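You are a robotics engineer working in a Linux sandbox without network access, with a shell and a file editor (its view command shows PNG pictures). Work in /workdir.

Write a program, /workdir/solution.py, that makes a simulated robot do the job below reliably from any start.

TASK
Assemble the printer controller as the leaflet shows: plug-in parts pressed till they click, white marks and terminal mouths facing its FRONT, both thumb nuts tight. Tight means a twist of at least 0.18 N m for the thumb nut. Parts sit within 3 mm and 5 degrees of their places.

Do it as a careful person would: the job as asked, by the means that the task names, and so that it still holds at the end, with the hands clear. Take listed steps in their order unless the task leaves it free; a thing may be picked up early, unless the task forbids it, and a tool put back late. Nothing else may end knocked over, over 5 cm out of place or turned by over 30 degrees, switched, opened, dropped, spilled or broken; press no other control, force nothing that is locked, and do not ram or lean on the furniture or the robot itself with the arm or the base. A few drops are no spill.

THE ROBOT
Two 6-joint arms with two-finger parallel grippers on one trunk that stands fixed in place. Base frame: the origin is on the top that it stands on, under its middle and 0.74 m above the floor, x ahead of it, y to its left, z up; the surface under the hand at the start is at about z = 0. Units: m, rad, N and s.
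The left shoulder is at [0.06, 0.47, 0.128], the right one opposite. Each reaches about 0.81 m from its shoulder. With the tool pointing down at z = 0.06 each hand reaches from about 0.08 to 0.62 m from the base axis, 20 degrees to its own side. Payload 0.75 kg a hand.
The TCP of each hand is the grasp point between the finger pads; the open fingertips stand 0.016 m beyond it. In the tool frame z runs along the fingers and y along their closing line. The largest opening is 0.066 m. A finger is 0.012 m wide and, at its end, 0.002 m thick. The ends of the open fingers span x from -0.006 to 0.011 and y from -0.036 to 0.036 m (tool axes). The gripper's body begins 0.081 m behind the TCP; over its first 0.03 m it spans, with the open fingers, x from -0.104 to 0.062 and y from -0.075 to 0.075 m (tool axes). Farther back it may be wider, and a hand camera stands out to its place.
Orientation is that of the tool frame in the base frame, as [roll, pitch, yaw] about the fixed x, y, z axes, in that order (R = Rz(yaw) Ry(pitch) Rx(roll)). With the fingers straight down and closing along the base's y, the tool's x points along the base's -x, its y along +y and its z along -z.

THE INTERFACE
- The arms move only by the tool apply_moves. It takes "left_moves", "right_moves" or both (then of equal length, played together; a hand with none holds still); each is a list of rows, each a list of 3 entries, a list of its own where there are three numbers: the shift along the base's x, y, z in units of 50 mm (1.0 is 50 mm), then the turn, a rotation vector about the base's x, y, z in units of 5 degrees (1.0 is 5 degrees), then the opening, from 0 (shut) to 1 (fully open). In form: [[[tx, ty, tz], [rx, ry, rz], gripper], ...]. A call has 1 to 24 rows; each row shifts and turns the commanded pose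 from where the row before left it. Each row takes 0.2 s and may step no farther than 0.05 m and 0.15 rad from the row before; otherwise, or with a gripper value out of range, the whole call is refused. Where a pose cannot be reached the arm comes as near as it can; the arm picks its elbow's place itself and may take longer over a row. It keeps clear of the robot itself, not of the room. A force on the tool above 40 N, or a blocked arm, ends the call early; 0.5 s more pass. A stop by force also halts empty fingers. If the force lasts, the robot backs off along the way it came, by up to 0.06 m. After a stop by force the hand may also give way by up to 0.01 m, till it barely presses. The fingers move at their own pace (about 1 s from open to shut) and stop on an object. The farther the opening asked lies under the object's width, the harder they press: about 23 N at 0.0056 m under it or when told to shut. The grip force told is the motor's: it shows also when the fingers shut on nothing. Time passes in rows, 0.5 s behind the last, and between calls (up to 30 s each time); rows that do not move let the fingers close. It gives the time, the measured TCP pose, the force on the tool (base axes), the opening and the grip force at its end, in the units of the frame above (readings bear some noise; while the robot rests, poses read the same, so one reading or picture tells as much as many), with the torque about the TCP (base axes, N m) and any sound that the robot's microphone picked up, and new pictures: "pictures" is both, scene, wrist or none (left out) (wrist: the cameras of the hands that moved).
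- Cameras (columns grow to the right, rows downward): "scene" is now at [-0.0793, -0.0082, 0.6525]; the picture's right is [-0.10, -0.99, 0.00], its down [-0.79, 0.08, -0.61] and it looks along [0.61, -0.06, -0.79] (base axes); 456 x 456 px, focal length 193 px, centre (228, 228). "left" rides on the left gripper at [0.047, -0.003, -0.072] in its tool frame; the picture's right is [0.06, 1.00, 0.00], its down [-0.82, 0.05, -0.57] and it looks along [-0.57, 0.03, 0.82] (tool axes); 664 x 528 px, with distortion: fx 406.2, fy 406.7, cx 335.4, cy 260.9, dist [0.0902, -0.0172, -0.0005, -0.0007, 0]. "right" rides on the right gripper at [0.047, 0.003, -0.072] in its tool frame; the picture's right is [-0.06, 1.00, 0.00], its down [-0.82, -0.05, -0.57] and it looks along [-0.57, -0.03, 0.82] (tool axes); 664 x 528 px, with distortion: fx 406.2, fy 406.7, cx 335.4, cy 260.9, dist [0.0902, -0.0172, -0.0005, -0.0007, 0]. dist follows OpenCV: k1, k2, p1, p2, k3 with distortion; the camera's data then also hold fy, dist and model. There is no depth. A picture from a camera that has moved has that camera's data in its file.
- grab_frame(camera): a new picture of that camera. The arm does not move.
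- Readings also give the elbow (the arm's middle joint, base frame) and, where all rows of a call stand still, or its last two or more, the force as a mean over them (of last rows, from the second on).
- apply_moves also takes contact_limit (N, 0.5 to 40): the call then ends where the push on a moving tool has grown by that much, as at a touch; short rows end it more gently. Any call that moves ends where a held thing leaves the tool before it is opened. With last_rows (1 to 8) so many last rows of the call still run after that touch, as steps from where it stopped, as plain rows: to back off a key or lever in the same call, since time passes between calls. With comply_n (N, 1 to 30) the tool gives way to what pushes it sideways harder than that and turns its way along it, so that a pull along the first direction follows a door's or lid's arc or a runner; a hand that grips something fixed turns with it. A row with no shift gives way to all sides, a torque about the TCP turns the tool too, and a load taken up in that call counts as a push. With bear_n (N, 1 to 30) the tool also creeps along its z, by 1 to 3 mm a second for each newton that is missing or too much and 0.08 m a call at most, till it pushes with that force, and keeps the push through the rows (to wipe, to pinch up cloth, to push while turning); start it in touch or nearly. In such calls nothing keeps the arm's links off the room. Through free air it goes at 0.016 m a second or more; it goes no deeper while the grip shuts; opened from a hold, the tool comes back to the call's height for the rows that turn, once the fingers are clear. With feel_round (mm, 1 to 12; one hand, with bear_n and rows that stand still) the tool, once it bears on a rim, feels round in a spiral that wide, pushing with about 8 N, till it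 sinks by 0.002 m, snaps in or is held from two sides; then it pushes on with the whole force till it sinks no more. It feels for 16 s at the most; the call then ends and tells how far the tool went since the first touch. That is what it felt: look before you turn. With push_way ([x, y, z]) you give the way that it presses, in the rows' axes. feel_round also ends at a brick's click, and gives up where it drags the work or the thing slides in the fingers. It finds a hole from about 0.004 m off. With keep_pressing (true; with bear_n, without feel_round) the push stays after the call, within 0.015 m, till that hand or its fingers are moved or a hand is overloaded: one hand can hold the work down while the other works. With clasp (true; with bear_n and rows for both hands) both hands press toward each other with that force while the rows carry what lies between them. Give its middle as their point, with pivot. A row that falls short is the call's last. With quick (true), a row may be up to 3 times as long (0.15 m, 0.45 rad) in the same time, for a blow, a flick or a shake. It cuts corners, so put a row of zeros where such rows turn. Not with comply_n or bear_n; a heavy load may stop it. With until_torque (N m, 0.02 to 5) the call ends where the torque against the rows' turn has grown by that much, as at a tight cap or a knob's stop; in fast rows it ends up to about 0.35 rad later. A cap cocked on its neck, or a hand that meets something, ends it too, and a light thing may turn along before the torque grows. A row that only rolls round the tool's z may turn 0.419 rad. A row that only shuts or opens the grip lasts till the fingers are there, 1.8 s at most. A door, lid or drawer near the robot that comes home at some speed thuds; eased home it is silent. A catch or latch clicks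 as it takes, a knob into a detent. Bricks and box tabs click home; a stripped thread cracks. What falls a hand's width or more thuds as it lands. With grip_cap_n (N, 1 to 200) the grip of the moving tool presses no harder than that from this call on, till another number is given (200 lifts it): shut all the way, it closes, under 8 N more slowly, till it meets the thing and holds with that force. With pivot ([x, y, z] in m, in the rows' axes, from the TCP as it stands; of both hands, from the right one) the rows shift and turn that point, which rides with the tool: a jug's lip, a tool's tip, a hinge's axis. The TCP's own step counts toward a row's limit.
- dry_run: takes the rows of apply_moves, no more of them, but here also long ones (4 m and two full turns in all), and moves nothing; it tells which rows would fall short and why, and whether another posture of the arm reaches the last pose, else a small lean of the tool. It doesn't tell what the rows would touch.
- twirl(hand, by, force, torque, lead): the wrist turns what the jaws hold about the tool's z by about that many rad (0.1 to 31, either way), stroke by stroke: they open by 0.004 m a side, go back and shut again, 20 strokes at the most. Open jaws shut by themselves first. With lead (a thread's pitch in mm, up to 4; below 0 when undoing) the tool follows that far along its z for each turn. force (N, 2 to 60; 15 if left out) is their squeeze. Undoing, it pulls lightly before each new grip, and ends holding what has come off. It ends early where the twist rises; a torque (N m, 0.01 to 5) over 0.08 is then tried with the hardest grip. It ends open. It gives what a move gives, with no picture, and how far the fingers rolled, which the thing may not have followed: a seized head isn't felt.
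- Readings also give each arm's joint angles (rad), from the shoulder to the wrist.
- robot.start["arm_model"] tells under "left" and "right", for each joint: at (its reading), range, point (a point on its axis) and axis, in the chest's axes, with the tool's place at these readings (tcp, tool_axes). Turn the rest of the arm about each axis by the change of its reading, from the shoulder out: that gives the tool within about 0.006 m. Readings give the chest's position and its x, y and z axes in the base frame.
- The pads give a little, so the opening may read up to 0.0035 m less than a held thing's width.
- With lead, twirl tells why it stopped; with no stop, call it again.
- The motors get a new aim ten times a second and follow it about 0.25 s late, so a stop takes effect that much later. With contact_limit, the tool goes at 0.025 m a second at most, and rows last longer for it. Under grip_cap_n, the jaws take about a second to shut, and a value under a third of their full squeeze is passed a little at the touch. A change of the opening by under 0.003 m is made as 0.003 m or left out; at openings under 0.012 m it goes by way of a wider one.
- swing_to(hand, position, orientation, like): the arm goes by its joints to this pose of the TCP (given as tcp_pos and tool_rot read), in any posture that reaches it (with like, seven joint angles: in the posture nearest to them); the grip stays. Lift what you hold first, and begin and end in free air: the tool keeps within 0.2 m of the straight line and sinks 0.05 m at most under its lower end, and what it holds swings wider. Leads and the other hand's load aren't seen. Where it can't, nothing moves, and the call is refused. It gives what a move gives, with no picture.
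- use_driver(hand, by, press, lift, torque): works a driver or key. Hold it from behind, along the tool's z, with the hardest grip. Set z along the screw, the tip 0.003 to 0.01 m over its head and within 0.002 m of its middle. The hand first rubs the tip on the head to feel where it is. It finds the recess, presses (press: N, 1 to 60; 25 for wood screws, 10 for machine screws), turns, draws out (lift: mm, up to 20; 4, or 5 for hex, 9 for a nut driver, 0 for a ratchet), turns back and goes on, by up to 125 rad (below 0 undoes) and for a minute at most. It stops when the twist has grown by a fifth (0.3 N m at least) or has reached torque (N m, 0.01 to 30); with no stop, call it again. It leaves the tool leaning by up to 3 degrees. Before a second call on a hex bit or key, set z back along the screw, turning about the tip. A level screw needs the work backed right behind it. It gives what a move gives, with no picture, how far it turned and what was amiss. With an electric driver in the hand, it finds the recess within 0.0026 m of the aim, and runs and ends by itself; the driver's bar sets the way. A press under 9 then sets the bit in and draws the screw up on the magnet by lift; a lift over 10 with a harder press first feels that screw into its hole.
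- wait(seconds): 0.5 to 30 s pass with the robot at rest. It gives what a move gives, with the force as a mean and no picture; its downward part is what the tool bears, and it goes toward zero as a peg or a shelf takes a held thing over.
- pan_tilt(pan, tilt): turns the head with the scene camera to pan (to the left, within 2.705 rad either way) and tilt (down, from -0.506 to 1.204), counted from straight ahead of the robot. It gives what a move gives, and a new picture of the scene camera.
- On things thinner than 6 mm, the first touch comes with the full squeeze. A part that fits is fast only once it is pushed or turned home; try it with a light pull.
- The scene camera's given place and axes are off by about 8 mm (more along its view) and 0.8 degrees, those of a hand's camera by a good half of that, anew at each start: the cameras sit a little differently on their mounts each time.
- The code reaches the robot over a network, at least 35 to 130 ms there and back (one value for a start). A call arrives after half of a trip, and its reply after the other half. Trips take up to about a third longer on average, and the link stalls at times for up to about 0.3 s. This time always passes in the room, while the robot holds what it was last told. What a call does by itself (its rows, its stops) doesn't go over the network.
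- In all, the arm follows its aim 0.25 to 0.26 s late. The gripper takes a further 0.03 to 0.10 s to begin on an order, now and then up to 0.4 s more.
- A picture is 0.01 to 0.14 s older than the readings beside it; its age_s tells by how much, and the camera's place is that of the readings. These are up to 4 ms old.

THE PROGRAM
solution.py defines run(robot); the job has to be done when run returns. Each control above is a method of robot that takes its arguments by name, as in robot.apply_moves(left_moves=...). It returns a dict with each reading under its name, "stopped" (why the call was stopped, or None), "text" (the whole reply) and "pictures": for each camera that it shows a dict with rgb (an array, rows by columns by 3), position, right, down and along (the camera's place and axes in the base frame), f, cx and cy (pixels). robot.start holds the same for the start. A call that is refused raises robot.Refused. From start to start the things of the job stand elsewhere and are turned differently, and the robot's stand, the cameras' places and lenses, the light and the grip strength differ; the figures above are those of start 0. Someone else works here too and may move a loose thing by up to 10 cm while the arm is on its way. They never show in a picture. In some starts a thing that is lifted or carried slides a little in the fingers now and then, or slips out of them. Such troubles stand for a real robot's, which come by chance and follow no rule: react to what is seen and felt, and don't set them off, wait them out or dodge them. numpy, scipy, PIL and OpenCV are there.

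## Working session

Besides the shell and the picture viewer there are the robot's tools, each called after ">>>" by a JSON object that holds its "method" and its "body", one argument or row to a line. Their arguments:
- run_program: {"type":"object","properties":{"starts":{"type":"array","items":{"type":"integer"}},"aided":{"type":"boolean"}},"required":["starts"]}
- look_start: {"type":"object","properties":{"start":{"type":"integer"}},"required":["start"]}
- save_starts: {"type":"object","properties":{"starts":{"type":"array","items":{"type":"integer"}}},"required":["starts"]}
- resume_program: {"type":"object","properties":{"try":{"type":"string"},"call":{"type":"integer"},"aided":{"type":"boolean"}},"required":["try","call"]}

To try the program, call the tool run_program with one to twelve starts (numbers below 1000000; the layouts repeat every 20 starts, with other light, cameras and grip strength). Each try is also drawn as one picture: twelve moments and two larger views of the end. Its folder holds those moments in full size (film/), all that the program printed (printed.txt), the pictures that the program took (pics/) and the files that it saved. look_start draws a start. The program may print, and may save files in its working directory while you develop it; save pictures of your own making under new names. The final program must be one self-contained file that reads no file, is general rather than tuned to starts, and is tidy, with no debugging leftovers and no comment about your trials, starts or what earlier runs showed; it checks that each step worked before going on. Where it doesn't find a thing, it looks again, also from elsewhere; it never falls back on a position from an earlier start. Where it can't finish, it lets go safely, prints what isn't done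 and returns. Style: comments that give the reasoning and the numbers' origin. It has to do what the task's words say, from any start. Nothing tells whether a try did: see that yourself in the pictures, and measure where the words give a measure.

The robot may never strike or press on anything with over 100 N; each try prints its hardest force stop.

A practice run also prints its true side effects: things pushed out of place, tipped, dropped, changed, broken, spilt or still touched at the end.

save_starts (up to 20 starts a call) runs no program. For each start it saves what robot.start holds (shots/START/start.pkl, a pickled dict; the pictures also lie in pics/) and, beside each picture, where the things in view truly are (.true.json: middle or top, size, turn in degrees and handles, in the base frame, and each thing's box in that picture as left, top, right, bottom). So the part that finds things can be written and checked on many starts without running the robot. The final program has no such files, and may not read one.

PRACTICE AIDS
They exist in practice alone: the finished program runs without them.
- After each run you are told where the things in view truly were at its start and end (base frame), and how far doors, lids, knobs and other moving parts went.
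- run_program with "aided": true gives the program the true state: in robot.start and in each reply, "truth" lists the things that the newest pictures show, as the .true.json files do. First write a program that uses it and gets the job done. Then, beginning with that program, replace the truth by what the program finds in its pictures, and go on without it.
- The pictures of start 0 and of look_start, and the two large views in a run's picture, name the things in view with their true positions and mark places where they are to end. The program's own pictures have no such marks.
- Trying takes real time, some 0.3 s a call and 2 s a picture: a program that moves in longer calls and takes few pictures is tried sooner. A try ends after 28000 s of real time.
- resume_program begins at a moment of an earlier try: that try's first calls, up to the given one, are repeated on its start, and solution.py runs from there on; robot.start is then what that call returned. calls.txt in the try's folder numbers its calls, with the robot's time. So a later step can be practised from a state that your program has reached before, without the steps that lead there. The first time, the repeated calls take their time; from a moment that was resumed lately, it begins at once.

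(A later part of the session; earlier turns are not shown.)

```bash
cd /workdir; cat src/h_arm.py; cat src/k_bench.py
```

```text
# ------------------------------------------------------------------- arms

class Trouble(Exception):
    """A step did not work; it may be tried again."""


class Hopeless(Exception):
    """A step did not work in any of the ways tried."""


def read_pose(reply, side):
    return pose(Rotation.from_euler("xyz", reply[side + "_tool_rot"]).as_matrix(), reply[side + "_tcp_pos"])


def read_joints(reply, side):
    """The joint angles that fit both the angles read (to 0.5 mrad) and the pose read (0.07 mm, 0.8 mrad)."""
    mirror = [-1, 1, 1, -1, 1, -1] if side == "left" else 1
    q, T = np.delete(reply[side + "_joint angles"], 2) * mirror, read_pose(reply, side)
    trust = np.repeat([.5 / .07, .5 / .8], 3)
    J, now = jacobian(side, q) * trust[:, None], fk(side, q)
    return q + np.linalg.solve(J.T @ J + np.eye(6), J.T @ (gap_between(T, now, now[:3, 3]) * trust))


def within_limits(q, spare):
    return ((q > Q_LOW + spare) & (q < Q_HIGH - spare)).all(-1)


class Arm(Kinematics):
    """One arm, moved joint by joint.

    Each joint is a spring with friction: it stays where it is until its command
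    leads it by more than its band. So the commands run one band ahead of the
    wanted path, and slack tracks how far each command now leads its joint.
    """
    OPEN = .066
    STIFFNESS = .6      # N for each mm that the command lies below the hand
    LOW = .05           # a travelling hand stays above any small part, seen or not

    def __init__(self, robot, side):
        super().__init__(side, inv(read_pose(robot.start, side)) @ given_pose(robot.start["pictures"][side]))
        self.robot, self.slack = robot, np.zeros(6)
        self.opening, self.load, self.snaps = self.OPEN, np.zeros((0, 3)), 0
        self.barred = np.full((1, 5), 9.)      # postures that the robot would not go to
        self.note(robot.start)
        # A hand that hangs straight down but for its sag was told to.
        self.aimed = DOWN if norm(rotvec(read_pose(robot.start, side)[:3, :3] @ DOWN.T)) < 2 * DEG else None

    def note(self, reply):
        self.reply, self.q = reply, read_joints(reply, self.side)
        self.width = reply[self.side + "_grip_width"]
        self.snaps += any(line.startswith("heard") and ("snap" in line or "click" in line) for line in reply["text"].splitlines())
        return reply

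    @property
    def tool(self):
        return self.tool_at(self.q)

    @property
    def twist(self):
        """The torque against a clockwise roll of the tool, as seen from behind it."""
        return -read_pose(self.reply, self.side)[:3, 2] @ self.reply[self.side + "_ft_torque"]

    def from_barred(self, q):
        return norm(q[..., None, :5] - self.barred).min(-1)

    def usable(self, q, spare=0.):
        return within_limits(q, spare) & (self.from_barred(q) > .15)

    def skin(self):
        """Points on the hand and on what it holds, in the tool frame."""
        return np.vstack([hand_skin(max(self.width, self.opening)), self.load])

    def reach_out(self, q):
        return norm((fk(self.side, q)[..., :3, 3] - SHOULDER[self.side])[..., :2])

    def against_sag(self, q):
        """The command under which the arm, free of friction, hangs at these angles."""
        return q - np.multiply.outer(self.reach_out(q), [0, .04, 0, 0, 0, 0]) - [0, 0, .009, 0, 0, 0]

    def send(self, aims, rest=0, **options):
        """Command these joint angles, one a row; rest rows stand still after them. Returns why it stopped, if it did.

        Rows are steps from the robot's last command. Its orientation is known
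        exactly, as the sum of all rows: a roll about any other axis would wobble.
        """
        orders = self.against_sag(np.vstack([self.q + self.slack, aims]))
        T = fk(self.side, orders[0])
        if self.aimed is not None:
            orders += ik(self.side, pose(self.aimed, T[:3, 3] + HAND * (self.aimed[:, 2] - T[:3, 2]))) - orders[0]
        poses = [fk(self.side, orders[0])]
        for T in fk(self.side, orders[1:]):
            gap = gap_between(T, poses[-1], poses[-1][:3, 3])
            only_roll = norm(gap[:3]) < 1e-6 and angle(T[:3, 2], poses[-1][:3, 2]) < 1e-6
            parts = int(max(norm(gap[:3]) / .048, norm(gap[3:]) / (.4 if only_roll else .145))) + 1
            poses += list(blend(poses[-1], T, np.arange(1, parts + 1) / parts))
        poses += poses[-1:] * rest
        rows = [[((B[:3, 3] - A[:3, 3]) / .05).tolist(), (rotvec(B[:3, :3] @ A[:3, :3].T) / (5 * DEG)).tolist(),
                 float(self.opening / self.OPEN)] for A, B in zip(poses, poses[1:])]
        for call in np.array_split(np.arange(len(rows)), (len(rows) - 1) // 24 + 1):
            reply = self.note(self.robot.apply_moves(**{self.side + "_moves": [rows[k] for k in call]}, **options))
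            trace("send", side=self.side, aim=aims[-1], q=self.q, reply=reply["text"], stopped=reply["stopped"])  #dev
            if reply["stopped"] or "out of reach" in reply["text"]:
                # The robot now commands the pose that it has got to.
                self.aimed, self.slack = None, self.q - self.against_sag(self.q)
                return reply["stopped"] or "out of reach"
        self.aimed, self.slack = poses[-1][:3, :3], aims[-1] - self.q
        return None

    @property
    def band(self):
        """As measured with slow ramps; the shoulder's grows with the load on it."""
        return np.array([1.8, 20 * self.reach_out(self.q), 4.5, 1.2, 1.5, 2.5]) * .9e-3

    def follow(self, path, rest=1):
        """Go along a path of joint angles through free air."""
        aims, lead, before, last = [], self.slack, self.q, self.q
        for q in path:
            # Full lead is given to a joint that is to move by more than its jitter.
            moving = ramp(abs(q - last), .0004, .0016)
            lead = lead + moving * (np.sign(q - last) * self.band - lead)
            last = np.where(moving > 0, q, last)
            aims.append(q + lead)
        stop = self.send(aims, rest)
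        if stop == "out of reach":
            self.barred = np.vstack([self.barred, path[min(norm(path - self.q).argmin() + 1, len(path) - 1)][:5]])
        if stop:
            raise Trouble(f"the {self.side} arm was stopped: {stop}")
        # A joint that has just slid lies at the edge of its band, whatever was reckoned.
        slid = abs(self.q - before)
        self.slack += (lead - self.slack) * (.5 * ramp(slid, .001, .003) + .3 * ramp(slid, .01, .05))
        self.hang_free()

    def hang_free(self):
        """Note that the hand touches nothing: then no command can lead its joint by more than the band."""
        self.slack = np.clip(self.slack, -self.band, self.band)

    def line_to(self, T, pace=.012):
        """Joint angles along the straight way to a tool pose, pace m to a row and slowing at the end."""
        gap = gap_between(T, self.tool, self.tool[:3, 3])
        rows = int(max(norm(gap[:3]) / pace, norm(gap[3:]) / (8 * pace)) * 1.3) + 1
        return self.joints_for(blend(self.tool, T, np.sin(np.arange(1, rows + 1) / rows * np.pi / 2)))

    def slide_to(self, T, pace=.012, rest=1):
        self.follow(self.line_to(T, pace), rest)

    def settle(self, T, point=.012 * Z, side=.8 * MM, up=1.2 * MM, tries=8):
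        """Correct the joints until a point of the tool is where T has it, within so much sideways and up or down."""
        trust = .003 / np.array([.1 * MM, .1 * MM, .4 * MM, .005, .005, .005])
        owed = np.zeros(6)      # asked of the joints, but not done
        for _ in range(tries):
            gap = gap_between(T, self.tool, app(self.tool, point))
            trace("settle", miss=gap, t=self.reply["clock"])  #dev
            if norm(gap[:2]) < side and abs(gap[2]) < up and norm(gap[3:]) < DEG:
                return
            J = jacobian(self.side, self.q + self.errors[:6], point)
            # Friction accounts for 8 mm at most. Beyond that the hand leans on something, and must ease off.
            if norm(J[:3] @ owed) > .008:
                trace("blocked", owed=J[:3] @ owed, gap=gap)  #dev
                self.slack = self.slack + owed
                return self.push(0)
            J = J * trust[:, None]
            goal = self.q + .6 * np.linalg.solve(J.T @ J + np.eye(6), J.T @ (gap * trust))
            self.follow(goal[None])
            owed += goal - self.q

    def bear(self, force, rows=5, to=None, **options):
        """Press straight down with this force, if need be while moving to another tool pose."""
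        step = 0 if to is None else self.joints_for(to) - self.q
        self.send([self.q + self.slack + step] * rows, bear_n=force, push_way=[0, 0, -1], **options)
        self.slack = self.lead_down(force)

    def ease(self):
        """End a hard press. Friction now holds the hand down, so the commands hardly lead it."""
        self.bear(2)
        self.slack *= .4

    def lead_down(self, force):
        """By how much the commands lead the joints when the hand presses down with this force."""
        down = self.joints_for(shifted(self.tool, -MM * Z)) - self.q
        return np.clip(down / .0005, -1, 1) * self.band + down * force / self.STIFFNESS

    def push(self, force):
        """Press down lightly, or with no force cease to; unlike with bear, the command stays known."""
        self.send([self.q + (force > 0) * self.lead_down(force)], 1)

    def roll(self, by, pace=.35, **options):
        """Turn the last joint alone, pace rad to a row; whether that was stopped."""
        turns = np.linspace(0, by, int(abs(by) / pace) + 2)[1:]
        return self.send(self.q + self.slack + turns[:, None] * np.eye(6)[5], 1, **options)

    def true_up(self):
        """Find the orientation that the robot really commands, since pressing and feeling change it unseen.

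        Rolled about a false axis the hand wobbles, and the wobble's circle is the error. It needs free air all round.
        """
        aimed, misses = [], []
        for turn in np.linspace(-2.5, 2.5, 5) * (-1 if self.q[5] > 0 else 1):
            if self.roll(turn - self.q[5]):
                raise Trouble(f"the {self.side} hand cannot roll")
            aimed.append(self.aimed[:, :2])
            misses.append(fk(self.side, self.q)[:3, 2] - self.aimed[:, 2])
        error = np.linalg.lstsq(np.vstack(aimed - np.mean(aimed, 0)), np.ravel(misses), rcond=None)[0]
        trace("wobble", error=error / DEG)  #dev
        self.aimed = self.aimed @ turn_onto(Z, unit(np.append(error, 1)))
        self.hang_free()

    def withdraw(self, room):
        """Rise till the hand, were it open, and its load have room all round."""
        tools = shifted(self.tool, np.arange(0, .12, .008)[:, None] * Z)
        tools = tools[:1 + np.cumprod(within_limits(self.joints_for(tools[1:]), -.25)).sum()]
        points = app(tools, np.vstack([hand_skin(self.OPEN), self.skin()]))
        enough = room.clear(points, 8, 10) & (points[..., 2].min(1) > self.LOW)
        if not enough[0] and len(tools) > 1:
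            self.slide_to(tools[enough.argmax() or -1], .008)

    def set_opening(self, opening):
        self.opening = min(opening, self.OPEN)
        self.send([self.q + self.slack])

    def look(self):
        self.send([self.q + self.slack], pictures="wrist")
        return Shot(self, self.reply["pictures"][self.side], self.q, self.width)

    def route(self, room, goal, margin):
        """A clear path to these joint angles: the straight one, else arched over things, else bent at random."""
        skin, rng = self.skin(), np.random.default_rng(0)
        ends = self.tool_at(np.array([self.q, goal]))
        low, high = (pick([self.q, goal, limit], 0) for pick, limit in ((np.min, Q_LOW), (np.max, Q_HIGH)))
        arch = np.array([0, -1, 0, 0, 1, 0])
        detours = [size * arch for size in (0, .08, .16, .25, .4)] + [
            size * (rng.normal(size=6) * [.6, .5, .7, .3, .5, 1] + .5 * arch) for size in np.linspace(.2, 1, 150)]

        def path(detour, count):
            t = np.linspace(0, 1, count + 1)[1:, None]
            t = np.clip(t - np.sin(2 * np.pi * t) / (4 * np.pi), 0, 1)      # gentle start and stop
            across = np.clip((t - .5) * (1 + .4 * detour.any()) + .5, 0, 1)
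            return np.clip(self.q + across * (goal - self.q) + np.minimum(1, 2.5 * np.sin(np.pi * t)) * detour, low, high)

        for detour in detours:
            way = np.vstack([ends[:1], self.tool_at(path(detour, 24))])
            turn = norm(rotvec(way[1:, :3, :3] @ inv(way[:-1])[:, :3, :3])).sum()
            rows = int(max(norm(np.diff(way[:, :3, 3], axis=0)).sum() / .03, turn / .11)) + 3
            if self.from_barred(path(detour, 3 * rows)).min() < min(.15, .95 * self.from_barred(self.q)):
                continue
            tools = self.tool_at(path(detour, 3 * rows))
            # Close to either end the hand may be as near to things as it is there.
            points, away = app(tools, skin), norm(tools[:, None, :3, 3] - ends[:, :3, 3])
            floor = np.minimum(self.LOW, (app(ends, skin)[..., 2].min(1) + away / 2 - .002).min(1))
            allowed = np.clip(2 ** np.floor(np.log2(away.min(1) / MM / 2 + 1)), 1, margin).astype(int)
            if (points[..., 2].min(1) > floor).all() and all(
                    room.clear(points[allowed == m], m, m - .7).all() for m in np.unique(allowed)[::-1].tolist()):
                return path(detour, rows)
        return self.route(room, goal, margin // 2) if margin > 4 else None

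    def travel(self, room, goal, margin=16):
        """Go to these joint angles; where the robot balks at a posture on the way, by another route."""
        for left in (2, 1, 0):
            path, known = self.route(room, goal, margin), len(self.barred)
            if path is None:
                raise Trouble(f"no clear way for the {self.side} arm")
            try:
                return self.follow(path)
            except Trouble:
                trace("balked", q=self.q, goal=goal, text=self.reply["text"])  #dev
                if len(self.barred) == known or not left or not self.usable(goal, -.1):
                    raise

    def look_from(self, room, postures, margin):
        """Pictures from these postures, the nearest first; those that cannot be got to are left out."""
        postures, shots = list(postures), []
        while postures:
            try:
                self.travel(room, postures.pop(self.effort(np.array(postures)).argmin()), margin)
                shots.append(self.look())
            except Trouble as trouble:
                print(f"a look is left out: {trouble}")
        return shots

    def viewpoints(self, room, targets, distance, margin=16, seed=0):
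        """Reachable, clear joint angles that show each target beyond the fingertips, and their cameras."""
        rng, n = np.random.default_rng(seed), len(targets)
        R = (about(Z, rng.uniform(-np.pi, np.pi, n)) @ about(X, rng.uniform(-20, 20, n) * DEG)
             @ about(Y, rng.uniform(-15, 35, n) * DEG) @ DOWN)
        ahead = app(self.mount, np.multiply.outer(distance, unit(np.array([0, -.25, 1]))))
        q = self.joints_for(pose(R, targets - (R @ ahead[..., None])[..., 0]))
        q = q[self.usable(q, .05)]
        points = app(self.tool_at(q), hand_skin(self.OPEN)[::3])
        q = q[room.clear(points, margin, 1.5 * margin) & (points[..., 2].min(1) > self.LOW)]
        return q, self.camera_at(q)

    def effort(self, q):
        return abs((q - self.q) * [1.5, 1.5, 1, .7, .7, .5]).max(-1)


# ------------------------------------------------------------------ bench

class Bench:
    """What is known of the table: the arms' errors, the large things and the small parts."""
    PARKED = {side: ik(side, pose(DOWN, (.3, SHOULDER[side][1], .25))) for side in SHOULDER}
    USUAL = (-.06, -.46), (.58, .2)     # the small parts' half of the kit board and the table round it

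    def __init__(self, robot):
        self.robot = robot
        self.arms = {side: Arm(robot, side) for side in SHOULDER}
        self.left, self.right = self.arms.values()
        self.places, self.leaflet = {}, None
        self.parts, self.hints = [], []     # hints are spots of a part's colour that no part fitted
        self.mounted = []                   # pairs of a kind and its pose on the chassis
        self.absent = None                  # the large thing that is in a hand
        self.glances = 0                    # seeds the choice of viewpoints, so that each look differs

    def things(self, without=()):
        things = [(ROBOT, np.eye(4)), (LEAFLET, self.leaflet)]
        things += [(LANDMARKS[name].pieces, T) for name, T in self.places.items() if name not in (*without, self.absent)]
        things += [(kind.pieces, self.places["chassis"] @ T) for kind, T in self.mounted]
        return things + [(part.kind.pieces, part.T) for part in self.parts if part not in without]

    def room(self, without=()):
        return Room(self.things(without))

    def park(self, arm):
        if abs(arm.q - self.PARKED[arm.side]).max() > .1:
            arm.travel(self.room(), self.PARKED[arm.side])

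    def make_way_for(self, arm):
        self.park(self.left if arm is self.right else self.right)

    def look_over(self):
        """With the arms out of the way, find the large things from the head."""
        unknown = Room([(ROBOT, np.eye(4)), ([block(350, 0, 500, 900, 0, 80, DARK)], np.eye(4))])
        for arm in self.arms.values():
            arm.travel(unknown, self.PARKED[arm.side])
        for pan, tilt in ((0, 1.05), (0, .9), (.2, 1.15), (-.2, 1.15)):
            self.robot.pan_tilt(pan=pan, tilt=tilt)
            self.robot.wait(seconds=.5)
            found = overview(self.robot.grab_frame(camera="scene")["pictures"]["scene"])
            if found:
                view, self.places = found
                self.leaflet = find_leaflet(view, self.places["kit"]).T
                return
        raise Trouble("the kit is not in sight")

    def varied_shots(self, arm, targets, count):
        """Pictures of these places from postures as unlike each other as can be."""
        room = self.room()
        q, _ = arm.viewpoints(room, np.repeat(targets, 400, 0), .25, 32)
        q = q[abs(q[:, 5]) < 2]
        weighed, chosen = q * [4, 3, 2, 1.5, 2, 1], [arm.effort(q).argmin()]
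        while len(chosen) < count:
            chosen.append(norm(weighed[:, None] - weighed[chosen]).min(1).argmax())
        shots = arm.look_from(room, q[chosen], 32)
        if len(shots) < count - 2:
            raise Trouble("the kit cannot be looked at")
        return shots

    def bare_points(self):
        """Points of the kit board on which none of the large things stands."""
        points = app(self.places["kit"], grid(np.arange(-.35, .351, .01), np.arange(-.13, .131, .01), [0]))
        return points[self.room().height(points, 16) < KIT_TOP + MM]

    def calibrate(self):
        """Let each hand camera look at the large things, and so find their places and the arms' errors."""
        arms, rough, bare = list(self.arms.values()), dict(self.places), self.bare_points()
        kit = rough["kit"]
        middle, shots, sightings = self.places["chassis"][:3, 3], [], []
        for arm, side in ((self.left, -1), (self.right, 1)):
            targets = np.vstack([app(self.places["kit"], [(side * x, y, 0) for x in (.2, .28) for y in (-.06, .04)]), middle])
            own = self.varied_shots(arm, targets, 8)
            if arm is self.left:
                self.park(arm)
            seen = [(shot, app(inv(shot.T), bare)) for shot in own]
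            arm.white = arm.white * bare_colour(np.vstack([s.colours(s.project(P[s.shows(P)])) for s, P in seen]))
            sightings += sight_fingers([shot.refresh() for shot in own])
            shots += own
        known, votes = list(sightings), dict.fromkeys(self.places, 0)
        adjust(arms, self.places, rough, sightings)
        for shot in shots:
            unsure = len({id(s.q) for s in sightings if s.arm is shot.arm}) < 4
            sightings += sight_landmarks(shot.refresh(), self.places, votes, unsure)
            for name in [name for name in votes if votes[name] < 0]:
                votes[name], rough[name] = -votes[name], rough[name] @ HALF_TURN
                for s in sightings:
                    s.M = s.M @ HALF_TURN if s.name == name else s.M
            adjust(arms, self.places, rough, sightings)
        # Now that the arms are known, every match starts close to the truth.
        sightings = known + [s for shot in shots for s in sight_landmarks(shot.refresh(), self.places, votes, False)]
        misses = norm(adjust(arms, self.places, rough, sightings))
        self.leaflet = self.places["kit"] @ (HALF_TURN if rough["kit"][:3, 0] @ kit[:3, 0] < 0 else np.eye(4)) @ inv(kit) @ self.leaflet
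        trace("calibrated", arms={a.side: (a.given_mount, a.errors, a.white) for a in arms}, places=dict(self.places), leaflet=self.leaflet, misses=misses, votes=votes, names=[(s.arm.side, s.name) for s in sightings])  #dev
        return [shot.refresh() for shot in shots]

    def evidence(self, shots):
        """What these pictures show beyond the known things. The studs come last: they stand out of the plates."""
        things = [(KIT[1:] if pieces is KIT else pieces, T) for pieces, T in self.things()]
        return [Evidence(shot, things + [(CHASSIS[-2:], self.places["chassis"])]) for shot in shots]

    def take_stock(self, shots, points):
        """Put the small parts that these pictures show at these points in the place of those known there."""
        tree = cKDTree(points[:, :2])
        self.parts = [part for part in self.parts if tree.query(part.middle[:2])[0] > 3 * MM]
        self.hints = [hint for hint in self.hints if tree.query(hint[1][:2])[0] > 3 * MM]
        found, hints = find_parts(self.evidence(shots), self.room(self.parts), points)
        self.parts += [part for part in found if all(norm(part.middle - old.middle) > .009 for old in self.parts)]
        self.hints += hints
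        trace("stock", parts=[(p.kind.name, p.T, p.worth, p.agreed, p.lead) for p in found], shots=len(shots))  #dev

    def survey(self, lower, upper, distance=.23, shots=()):
        """Look at every point of this stretch of table from two sides, and find the parts there."""
        arm = self.left if lower[1] + upper[1] > .08 else self.right
        self.make_way_for(arm)
        self.glances += 1
        room, rng, shots = self.room(), np.random.default_rng(self.glances), list(shots)
        points = grid(*(np.arange(a, b, .02) for a, b in zip(lower, upper)), [0])
        points = points[room.height(points) < HIGHEST_FLOOR]
        points[:, 2] = room.height(points) + .008
        arm.set_opening(arm.OPEN)
        q, cameras = arm.viewpoints(room, rng.choice(points, 1500), distance, 32, self.glances)
        cameras = np.vstack([np.reshape([shot.T for shot in shots], (-1, 4, 4)), cameras])
        P, eyes = np.float32(app(inv(cameras), points)), cameras[:, :3, 3]
        sees = (shots or [arm.look()])[0].shows(P) & (norm(P) < distance + .07) & room.in_sight(eyes, points)
        ways, first, count = unit(eyes[:, None] - points), np.zeros_like(points), np.zeros(len(points))
        chosen = []
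        for k in range(len(shots) + min(25, len(q))):
            news = sees & (count < 2) & (np.sum(ways * first, -1) < np.cos(15 * DEG))
            if k >= len(shots):
                k = news.sum(1).argmax()
                if news[k].sum() < 3:
                    break
                chosen.append(q[k - len(shots)])
            first[news[k]] = ways[k, news[k]]
            count += news[k]
        shots += arm.look_from(room, chosen, 32)
        self.take_stock(shots, grid(*(np.arange(a, b, .003) for a, b in zip(lower, upper)), [0]))

    def look_round(self, point):
        """Survey as far as someone may have moved a part, or as it may have bounced."""
        self.survey(point[:2] - .12, point[:2] + .12, .19)

    def close_shots(self, point, count=3, distance=.14, unlike=(), unlisted=()):
        """Pictures of this point from near by, from sides well apart from each other and from earlier shots."""
        self.glances += 1
        room, options = Room(unlisted, self.room()), []
        top = np.append(point[:2], max(point[2], room.height(point)))
        for arm in self.arms.values():
            if not len(arm.load):
                q, cameras = arm.viewpoints(room, np.tile(point, (1500, 1)), distance + np.arange(1500) % 3 * .02, 16, self.glances)
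                free = room.in_sight(cameras[:, :3, 3], top[None])[:, 0]
                at_hand = abs(arm.q - self.PARKED[arm.side]).max() > .1
                options.append((min(free.sum(), 300) * (2.5 if at_hand else 1), arm, q[free], cameras[free, :3, 3] - point))
        _, arm, q, ways = max(options, key=lambda option: option[0])
        if len(q) < 10:
            if distance > .33:
                raise Trouble("a place cannot be looked at")
            return self.close_shots(point, count, distance + .03, unlike, unlisted)
        self.make_way_for(arm)
        arm.opening, shots = arm.OPEN, list(unlike)
        for _ in range(count):
            apart = np.min([np.full(len(q), 40 * DEG)] + [angle(ways, shot.T[:3, 3] - point) for shot in shots], 0)
            # From straight above, neither a part's height nor its lean would show; 40 mm farther off costs as much as 7 degrees.
            k = (apart - .15 * arm.effort(q) - abs(angle(ways, Z) - 30 * DEG) - 3 * norm(ways)).argmax()
            arm.travel(room, q[k])
            shots.append(arm.look())
        return shots

    def inspect(self, point, kind):
        """The part of this kind at the point, or None; its neighbours are noted too."""
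        points, shots = grid(*[np.arange(-.04, .04, .003)] * 2, [0]), []
        for _ in range(2):
            shots = self.close_shots(point, unlike=shots)
            self.take_stock(shots, points[norm(points) < .04] + point * [1, 1, 0])
            near = [part for part in self.parts if part.kind is kind and norm(part.middle - point) < .03]
            part = min(near, key=lambda part: norm(part.middle - point), default=None)
            if part is None or part.lead > .1 and part.agreed > .55:
                break
        return part

    def searches(self, kind):
        """The looks to take for a kind of part, ever farther afield; after each survey its likeliest new hints."""
        (x, y), tried = self.places["chassis"][:2, 3], [np.ones(3)]
        for stretch in (None, self.USUAL, ((x - .1, y - .13), (x + .1, y + .13), .17), ((-.06, .1), (.62, .5)),
                        ((.15, -.7), (.7, -.4)), ((-.06, -.46), (.3, .1), .18), ((.28, -.46), (.62, .1), .18)):
            if stretch:
                yield functools.partial(self.survey, *stretch)
            hints = sorted((hint for hint in self.hints if hint[0] in kind.colours), key=lambda hint: -hint[2])
            for k, (_, point, agreed) in enumerate(hints[:6]):
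                if norm(np.array(tried) - point).min() > .02 and (agreed > .4 or stretch and k < 2):
                    tried.append(point)
                    yield functools.partial(self.inspect, point, kind)

    def solid_of(self, name):
        if name != "chassis":
            return LANDMARKS[name]
        return Solid(CHASSIS + [piece for kind, T in self.mounted for piece in moved(kind.pieces, T)], 2)

    def find_again(self, name):
        """Find a large thing within 0.13 m and 45 degrees of how it was last seen."""
        solid, point = self.solid_of(name), self.places[name][:3, 3]
        last = flat(*point, yaw_of(self.places[name]))
        steps = grid(*[np.arange(-.13, .131, .004)] * 2, np.arange(-45, 46, 3) * DEG)
        moves = pose(about(Z, steps[:, 2]), steps * [1, 1, 0])
        for distance in (.26, .32):
            shots = self.close_shots(point, 2, distance)
            # Most of their edges run along x, so they also fit fairly well when shifted that way.
            fits = [Fit(solid, shots, self.places[name] @ pose(p=x * X), (12, 8, 5, 3, 2), (.01, .05)) for x in (0, -.012, .012)]
            if max(fit.agreed for fit in fits) < .6:
                for shot in shots:
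                    M = inv(shot.T) @ last
                    fits += [Fit(solid, shots, shot.T @ change @ M, (16, 12, 8, 5, 3, 2), (.02, .2))
                             for change in best_changes(shot, [(solid, last)], M @ moves @ inv(M), 4)]
            fit = max(fits, key=lambda fit: fit.merit * (fit.count > 150))
            trace("found", name=name, T=fit.T, T0=self.places[name], agreed=fit.agreed, count=fit.count)  #dev
            if fit.agreed > .48 and fit.count > 150:
                self.places[name] = flat(*fit.T[:2, 3], KIT_TOP, yaw_of(fit.T)) if name == "chassis" else fit.T
                return fit.T
        raise Trouble(f"the {name} is not in sight")

    def spots(self):
        """Free, level places to set a part down at: one that both arms reach, and one for each alone."""
        room = self.room()
        points = grid(np.arange(.12, .5, .01), np.arange(-.35, .351, .01), [0])
        points[:, 2] = room.height(points)
        ring = grid(*[np.arange(-.02, .021, .01)] * 2, [0])
        level = (room.height(points[:, None] + ring).min(1) > points[:, 2] - MM) & (points[:, 2] < KIT_TOP + MM)
        points = points[level & (room.height(points, 32) < points[:, 2] + MM)]
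        crowded = .05 * (room.height(points, 50) > points[:, 2] + .012)
        return [points[(norm(points[:, :2] - near) + crowded).argmin()] for near in ((.24, 0), (.3, -.2), (.3, .2))]
```

```bash
cd /workdir; cat src/j_grasps.py; cat src/c_models.py
```

```text
# ----------------------------------------------------------------- grasps
TIP = np.array([3.5, 0, 16]) * MM       # the middle of the fingers' ends, in the tool frame
# A nut is turned about the tool's z, but the pads hold it best about their middle.
NUT_AXIS = 1.3 * MM * X


class Grasps:
    """The ways to hold a kind of part: tool poses in its frame, with width and cost.

    The fingers close along one of its axes and come from any side. A grasp
    counts if the pads get a fair patch of flat face, and nothing that stands
    out farther is within 1.5 mm of their outline.
    """

    def __init__(self, kind):
        tools, widths, areas = [], [], []
        offsets = grid([-2.5, 0, 2.5], [0], [-1, 1.5, 4, 7]) * MM
        if kind is NUT:
            offsets[:, 0] = offsets[:, 0] * .2 + TIP[0] - NUT_AXIS[0]
        approaches = DOWN @ about(Y, np.arange(48) * 7.5 * DEG)
        if not kind.round:
            approaches = np.vstack([other @ approaches @ half for other in rot([0 * X, X * np.pi / 2, Z * np.pi / 2])
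                                    for half in about(Z, [0, np.pi])])
        for grip in kind.grips:
            cloud = skin(kind.pieces, 1)
            cloud = cloud[norm(cloud - grip) < .035] - grip
            for R in approaches:
                x, y, z = np.moveaxis(np.float32(cloud @ R)[None] - np.float32(offsets - TIP)[:, None], -1, 0) / MM
                out = np.maximum(z - 16, np.maximum(-1.6 - .366 * (16 - z) - x, x - 8.5 - .172 * (16 - z)))
                lo, hi = np.where(out < 1.5, y, 99).min(1), np.where(out < 1.5, y, -99).max(1)
                area = np.minimum(*(np.sum((out < -.7) & (abs(y - end[:, None]) < .5), 1) for end in (lo, hi)))
                for k in np.flatnonzero((area >= 10) & (hi - lo < 50)):
                    tools.append(pose(R, grip + R @ (offsets[k] - TIP + (lo[k] + hi[k]) / 2 * MM * Y)))
                    widths.append((hi[k] - lo[k]) * MM)
                    areas.append(area[k])
        self.tools, self.widths, self.areas = np.array(tools), np.array(widths), np.array(areas)
        self.costs = 8 / np.sqrt(np.minimum(self.areas, 130)) - .7


@functools.cache
def grasps_of(kind):
    return Grasps(kind)


def hand_cost(room, tools, widths):
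    """The cost of the hand's lean and of its nearness to things, with the fingers this far apart."""
    lean = angle(tools[:, :3, 2], -Z)
    cost = np.where(lean < 56 * DEG, (lean / (45 * DEG)) ** 2, np.inf)
    for batch in np.array_split(np.flatnonzero(np.isfinite(cost)), len(tools) // 200 + 1):
        T = np.float32(tools[batch])
        palm = app(T, np.float32(PALM_SKIN))
        free = room.clear(palm, 8, 6) & room.clear(palm - .04 * T[:, None, :3, 2], 8, 6)
        cost[batch] += np.where(free, .4 * ~room.clear(palm, 16, 12), np.inf)
        batch, T = batch[free], T[free]
        half = np.float32(widths[batch, None] / 2) * T[:, :3, 1]
        points = np.hstack([app(T, np.float32(FINGER_SKIN * [1, side, 1])) + side * half[:, None] for side in (-1, 1)])
        cost[batch] += np.where(room.clear(points, 1, .3), .3 * ~room.clear(points, 2, 1.8) + .3 * ~room.clear(points, 4, .3), np.inf)
    return cost


def reach_cost(arm, tools):
    """The cost of nearness to the joints' limits, at these poses and some way above them."""
    q = arm.joints_for(np.stack([tools, shifted(tools, .03 * Z)]))
    return np.where(arm.usable(q, -.1).all(0), .5 * ~within_limits(q, 0).all(0) + .3 * ~within_limits(q, .2).all(0), np.inf)


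GAPS = (3.5 * MM, 2 * MM)       # between each finger and the part, before it is gripped
RELEASE_GAP = 1.8 * MM
# A push down on leaning fingers bends the soft wrist, and so jams the part.
PRESSING_LEAN = 17 * DEG


def option_costs(arms, room, kind, poses, gaps, which=slice(None)):
    """For each arm and grasp: the least cost of the hand at one of these poses of the part, that pose and the gap."""
    grasps = grasps_of(kind)
    tools = poses[:, None] @ grasps.tools[which]
    widths = np.broadcast_to(grasps.widths[which], tools.shape[:2])
    cost = np.full((len(gaps), len(poses), len(arms), tools.shape[1]), np.inf)
    steep = np.nonzero(tools[..., 2, 2] < -.55)
    if len(steep[0]):
        reach = np.array([reach_cost(arm, tools[steep]) for arm in arms]).T
        near = np.isfinite(reach).any(1)
        i, j = steep[0][near], steep[1][near]
        for k, gap in enumerate(gaps):
            cost[k, i, :, j] = reach[near] + (hand_cost(room, tools[i, j], widths[i, j] + 2 * gap) + .7 * k)[:, None]
    return cost


class Move:
    """One arm takes the part, seen as lying at start, by a grasp and brings it to end.

    held is the part's pose in the tool frame: at first as planned, then as seen.
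    """
    # Between the pads a part can only slide, or turn about the closing line.
    SLIDES = grid(np.arange(-5, 5.1, .5), [0], np.arange(-6, 6.1, .5)) * MM
    TURNS = np.array([0, -6, 6, -12, 12, -18, 18, -26, 26]) * DEG

    def __init__(self, cost, arm, kind, g, start, gap, end, final):
        grasps = grasps_of(kind)
        self.cost, self.arm, self.kind, self.start, self.gap, self.end, self.final = cost, arm, kind, start, gap, end, final
        self.grasp, self.width, self.held = grasps.tools[g], grasps.widths[g], inv(grasps.tools[g])
        self.docked = False     # whether it is in its seat or on its stud, and so must not be carried off
        self.felt = self.marks = None

    @property
    def fits_fingers(self):
        """The pads give, so the opening reads about 1 mm under the part's width."""
        return abs(self.arm.width + MM - self.width) < 2.5 * MM

    @property
    def foot(self):
        """Where the middle of the part's lower end is to go."""
        ends = app(self.end, [[0, 0, 0], [0, 0, 2 * self.kind.middle[2]]])
        return ends[ends[:, 2].argmin()]

    @property
    def offset(self):
        """How far it now is from there."""
        return app(self.arm.tool @ self.held @ inv(self.end), self.foot) - self.foot

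    def in_tool_frame(self, shot):
        view = copy.copy(shot)
        view.T = self.arm.mount
        return view, view.creases()

    def memorise(self, shot):
        """Note the part's edges as they show when the fingers have just shut on it."""
        view, creases = self.in_tool_frame(shot)
        self.felt, M = self.held, inv(view.T) @ self.held
        px = np.argwhere(view.cover(self.kind.pieces, M, 2) & (abs(creases) > .85))[:, ::-1]
        px = px[::len(px) // 300 + 1]
        depth, face = self.kind.solid.cast(M, view.rays(px))
        depth = np.where(face < 0, app(M, self.kind.middle)[2], depth)
        self.marks = app(inv(M), view.rays(px) * depth[:, None]), view.at(creases, px)

    def compare(self, shot):
        """Update held if the part has moved in the fingers since then; whether it is recognised.

        The model's edges alone fit false poses too well in so close a view. They count
        for less than the noted ones, and any movement has to pay for itself.
        """
        (view, creases), solid = self.in_tool_frame(shot), self.kind.solid

        def support(M, points, edges, by=0):
            px = view.project(app(M, points) + (self.SLIDES @ view.T[:3, :3])[:, None]) + by
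            return np.maximum((view.at(creases, px) * np.conj(edges)).real, 0) / (len(edges) + 10)

        turned, scores = [nudge(self.felt, np.r_[0, 0, 0, turn * Y], TIP - .004 * Z) for turn in self.TURNS], []
        for M in inv(view.T) @ np.array(turned):
            i, normal, _ = solid.edges(view, M)
            i, normal = i[::len(i) // 200 + 1], normal[::len(i) // 200 + 1]
            drawn = np.max([support(M, solid.points[i], (normal @ [1, 1j]) ** 2, by * normal) for by in (-1, 0, 1)], 0)
            scores.append(.3 * drawn.sum(1) + .7 * support(M, *self.marks).sum(1))
        worth = np.array(scores) - .012 * norm(self.SLIDES) / MM - .004 * abs(self.TURNS)[:, None] / DEG
        turn, slide = np.unravel_index(worth.argmax(), worth.shape)
        if turn or norm(self.SLIDES[slide]) > 1.2 * MM:
            self.felt = shifted(turned[turn], self.SLIDES[slide])
        sag = .04 if solid.radius > .05 else .01
        fit = Fit(solid, [view], self.felt, (5, 3, 2), (.0007, .0005, .0007, .01, sag, .01), TIP)
        change = gap_between(fit.T, self.held, TIP)
        trace("held", T=fit.T, T0=self.held, agreed=fit.agreed, count=fit.count, width=self.arm.width, near=scores[turn][slide], slide=self.SLIDES[slide], turn=self.TURNS[turn])  #dev
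        if scores[turn][slide] < .2 and fit.agreed < .55:
            return False
        if norm(change[:3]) > .4 * MM or norm(change[3:]) > 1.5 * DEG:
            self.held = fit.T
        return True


def plan_move(arms, room, part, seat, spots, doubt):
    """The first move of the cheapest way from where the part lies to its seat, or None.

    Where no one grasp suits both ends, or only an awkward one, the part is first
    set down at one of the spots: turned, stood up or within the other arm's reach.
    doubt is added at random to the costs, so that a second try differs from the first.
    """
    kind, grasps = part.kind, grasps_of(part.kind)
    starts, seats = part.T @ kind.turns, seat @ kind.turns
    taking = option_costs(arms, room, kind, starts, GAPS)
    seating = 1.5 * option_costs(arms, room, kind, seats, [RELEASE_GAP])[0]
    lean = angle((seat @ grasps.tools)[:, :3, 2], -Z)
    if kind is NUT:
        seating[..., lean > DEG] = np.inf
    elif kind in PLUGS:     # a leaning hand has to let go and take it again to press it
        seating += 1.5 * (lean > PRESSING_LEAN)
    rng = np.random.default_rng(int(doubt * 100))
    take = taking.min((0, 1)) + grasps.costs + doubt * rng.random(len(grasps.costs))
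    give = seating.min(0) + .5 * grasps.costs

    def move(cost, a, g, end, final):
        gap, start = np.unravel_index(taking[:, :, a, g].argmin(), taking.shape[:2])
        return Move(cost, arms[a], kind, g, starts[start], GAPS[gap], end, final)

    a, g = np.unravel_index((take + give).argmin(), take.shape)
    best = move(take[a, g] + give[a, g], a, g, seats[seating[:, a, g].argmin()], True)
    setting_down, bare = 2., Room([])
    if best.cost < setting_down + take.min() + give.min() or kind.solid.radius > .05 or not len(spots):
        return best if np.isfinite(best.cost) else None
    places = np.array([flat(*spot, yaw) for spot in spots for yaw in np.arange(12) * 30 * DEG])

    def via(T, before, gap):
        """Costs by place, arm and grasp, for the few grasps that suit both the bare floor and the other end."""
        some = np.flatnonzero(np.isfinite(before).any(0) & ((T @ grasps.tools)[:, 2, 2] < -.55))
        rough = before[:, some] + hand_cost(bare, T @ grasps.tools[some], grasps.widths[some])
        some = some[np.unique(np.argsort(rough)[:, :20])]
        return some, before[:, some] + option_costs(arms, room, kind, places @ T, [gap], some)[0]

    # The second move goes to the seat, or else stands the part up for a third one.
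    second = give + .5 * grasps.costs
    for rest, tipping in kind.rests:
        for release, awry in kind.releases(rest, tipping) if rest[2, 2] > .99 else ():
            standing = hand_cost(bare, release @ grasps.tools, grasps.widths + 2 * GAPS[0])
            second = np.minimum(second, standing + awry + grasps.costs + setting_down + 1)
    for rest, tipping in kind.rests:
        if tipping < 14 * DEG and not kind.round:
            continue
        # Where even that would not do, each step toward upright counts as progress.
        onward = np.min([via(rest @ same, second, GAPS[0])[1].min((1, 2), initial=14 + 5 * Part(kind, rest).tilt)
                         for same in kind.alike], 0) + doubt * rng.random(len(places))
        for release, awry in kind.releases(rest, tipping):
            some, cost = via(release, take, GAPS[0])
            if len(some):
                cost += onward[:, None, None] + setting_down + awry + (tipping < 14 * DEG)     # it may roll
                k, a, g = np.unravel_index(cost.argmin(), cost.shape)
                if cost[k, a, g] < best.cost:
                    best = move(cost[k, a, g], a, some[g], places[k] @ release, False)
    return best if np.isfinite(best.cost) else None


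# ----------------------------------------------------------------- models
# The sizes (mm) are those of the parts' outlines as the cameras see them; rounded
# edges make some up to 0.5 mm smaller than the parts. Frames: x to the right and
# y to the back as seen from the FRONT, z up.
HALF_TURN = pose(about(Z, np.pi))
KIT_TOP = 9 * MM
POCKETS = ([(155 + 46 * k, 30, 23, 25) for k in range(5)] + [(175, -35, 22, 28)]
           + [(x, -35, 9, 21) for x in (250, 305)] + [(165 + 50 * k, -100, 20, 14) for k in range(4)])
KIT = ([block(0, 0, 740, 300, -9, 0, GREY), block(-5, -137.5, 110, 15, 0, .05, WHITE)]
       + [wall for x, y, wide, deep in POCKETS for wall in walls(x, y, wide + .3, deep + .3, 2.3, 0, 9, DARK)]
       + [rod(x, 100, 5, 0, 9, HIDDEN, sides=6) for x in (160, 210, 265, 325)]
       # The rails on which the main board and the fan bridge lie.
       + [block(x, y, 6.5, deep, 0, 10, HIDDEN) for x, y, deep in
          ((-186, -62.5, 101), (-316, -62.5, 101), (-196, 85, 41), (-306, 85, 41))])
LEAFLET = moved([block(0, 0, 426, 2, 0, 305, WHITE)], pose(about(X, -29 * DEG)))

STUDS = [(-84, 40), (84, 40)]
DRIVER_SOCKETS = [(x, 42) for x in (-54, -27, 0, 27, 54)]
TERMINAL_SOCKETS = [(x, -44) for x in (-54, -18, 18, 54)]
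MODULE_SOCKET, RED_SOCKET, BLUE_SOCKET = (-66, -2), (46, -2), (74, -2)

CHASSIS = ([block(0, 0, 216, 148, 0, 6, DARK)] + walls(0, 0, 200, 132.3, 3.3, 6, 16.5, DARK)
           + [block(0, y, 186, 7.2, 6, 13, DARK) for y in (-54.6, 0, 54.6)]
           + [rod(*stud, 13.1, 6, 13, BRASS, sides=6) for stud in STUDS]
           + [rod(*stud, 5.6, 13, 65, GREY) for stud in STUDS])


def mark(x, y, wide, deep, z):
    return block(x, y, wide, deep, z, z + .05, WHITE)


def fins(y, count, pitch, thick, deep, z0, z1, z2, material):
    """A heat sink: its base reaches from z0 to z1, its fins up to z2."""
    return [block(0, y, (count - 1) * pitch + thick, deep, z0, z1, material)] + [
        block((k - (count - 1) / 2) * pitch, y, thick, deep, z1, z2, material) for k in range(count)]


# The main board's origin lies in its top face.
BOARD = ([block(0, 0, 192, 124, -2, 0, GREEN), block(-35, -3, 14.4, 14.4, 0, .6, DARK)]
         + [wall for socket in DRIVER_SOCKETS for wall in walls(*socket, 22, 23.8, 2, 0, 7, DARK)]
         + [mark(x, 28.3, 14.4, 3.6, 0) for x, _ in DRIVER_SOCKETS]
         + walls(*MODULE_SOCKET, 20.8, 26.8, 2, 0, 7, DARK) + [mark(-66, -17, 14.4, 3.6, 0)]
         + walls(*RED_SOCKET, 8.2, 20, 1.8, 0, 7.5, RED) + walls(*BLUE_SOCKET, 8.2, 20, 1.8, 0, 7.5, BLUE)
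         + [wall for socket in TERMINAL_SOCKETS for wall in walls(*socket, 19.2, 13.1, 1.8, 0, 7.5, GREEN)]
         + [rod(*stud, 7.3, 0, .05, GREY) for stud in STUDS] + [rod(x, -44, 7, 0, 9, DARK) for x in (-84, 84)]
         + fins(-3.1, 9, 4.3, 1.8, 17.8, 0, 4.6, 22, GREY))
BRIDGE = ([block(0, 0, 192, 44, 0, 4, RED), block(0, 0, 40, 40, 4, 16, DARK), rod(0, 0, 13.5, 4, 16.05, GREY)]
          + [rod(x, 0, 7.5, 0, 4.05, GREY) for x, _ in STUDS])
LANDMARKS = {"kit": Solid(KIT, 2.5), "chassis": Solid(CHASSIS, 2.5), "board": Solid(BOARD, 2), "bridge": Solid(BRIDGE, 1.5)}

# The small parts have their origin in the middle of their lower end.
DRIVER_SHAPE = ([block(0, 0, 17, 19, 0, 6, DARK), block(0, 0, 21.1, 24.9, 6, 7.7, PURPLE), mark(0, -10.3, 14.3, 4, 7.7)]
                + fins(1.4, 5, 3.18, 1.45, 14.7, 7.7, 11, 20.3, BLUE))
MODULE_SHAPE = [block(0, 0, 16, 22, 0, 6, DARK), block(0, 0, 22, 28.9, 6, 7.7, BLUE), mark(0, -12.4, 14.2, 4, 7.7),
                block(0, 1.85, 17.5, 19.8, 7.7, 17.2, GREY)]
TERMINAL_SHAPE = ([block(0, 0, 17.55, 12.7, 6.75, 21.2, GREEN), block(0, 0, 13.75, 7.6, 0, 6.75, GREEN)]
                  + [block(x, -6.35, 5, .1, 10.8, 16.4, DARK) for x in (-4.2, 4.2)]
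                  + [rod(x, 0, 5.05, 20, 21.75, GREY) for x in (-4.2, 4.2)])
PILLAR_SHAPE = [rod(0, 0, 14, 0, 34, WHITE), rod(0, 0, 6.6, -.05, 34.05, GREY)]
NUT_SHAPE = [rod(0, 0, 25.4, 5, 15, DARK), rod(0, 0, 14, 0, 5, DARK), rod(0, 0, 9.1, -.05, 15.05, BRASS),
             rod(0, 0, 6.2, -.1, 15.1, GREY)]


def fuse_shape(colour):
    return [block(0, 0, 5.4, 18.55, 6.35, 18.55, colour), block(0, 0, 2.3, 5.2, 2.35, 6.35, colour)] + [
        block(0, y, 1, 4.85, 0, 6.35, GREY) for y in (-5, 5)]


def finger_section(z, width):
    """A finger's cross-section at the tool's z: it widens from its tip toward the slide."""
    back = 16 - z
    return outline(-1.6 - .366 * back, 8.5 + .172 * back,
                   width / 2 + .1 * back, width / 2 + 1.5 + .52 * back, z)


def fingers(width):
    """Both fingers in the tool frame at this opening (mm). Only their ends have clear edges."""
    a = np.arange(16) * np.pi / 8
    ring = np.c_[15.5 + 9.5 * np.cos(a), np.full(16, width / 2), -43 - 9.5 * np.sin(a)]
    one = [loft(finger_section(-24, width), finger_section(16, width), DARK),
           loft(finger_section(-62, width), finger_section(-24, width), HIDDEN),
           loft(ring + [0, 5, 0], ring + [0, 60, 0], HIDDEN, True),
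           block(-2, width / 2 + 38, 50, 60, -64, -46, HIDDEN)]
    return one + [(lo[::-1] * [1, -1, 1], hi[::-1] * [1, -1, 1], m, s) for lo, hi, m, s in one]
```

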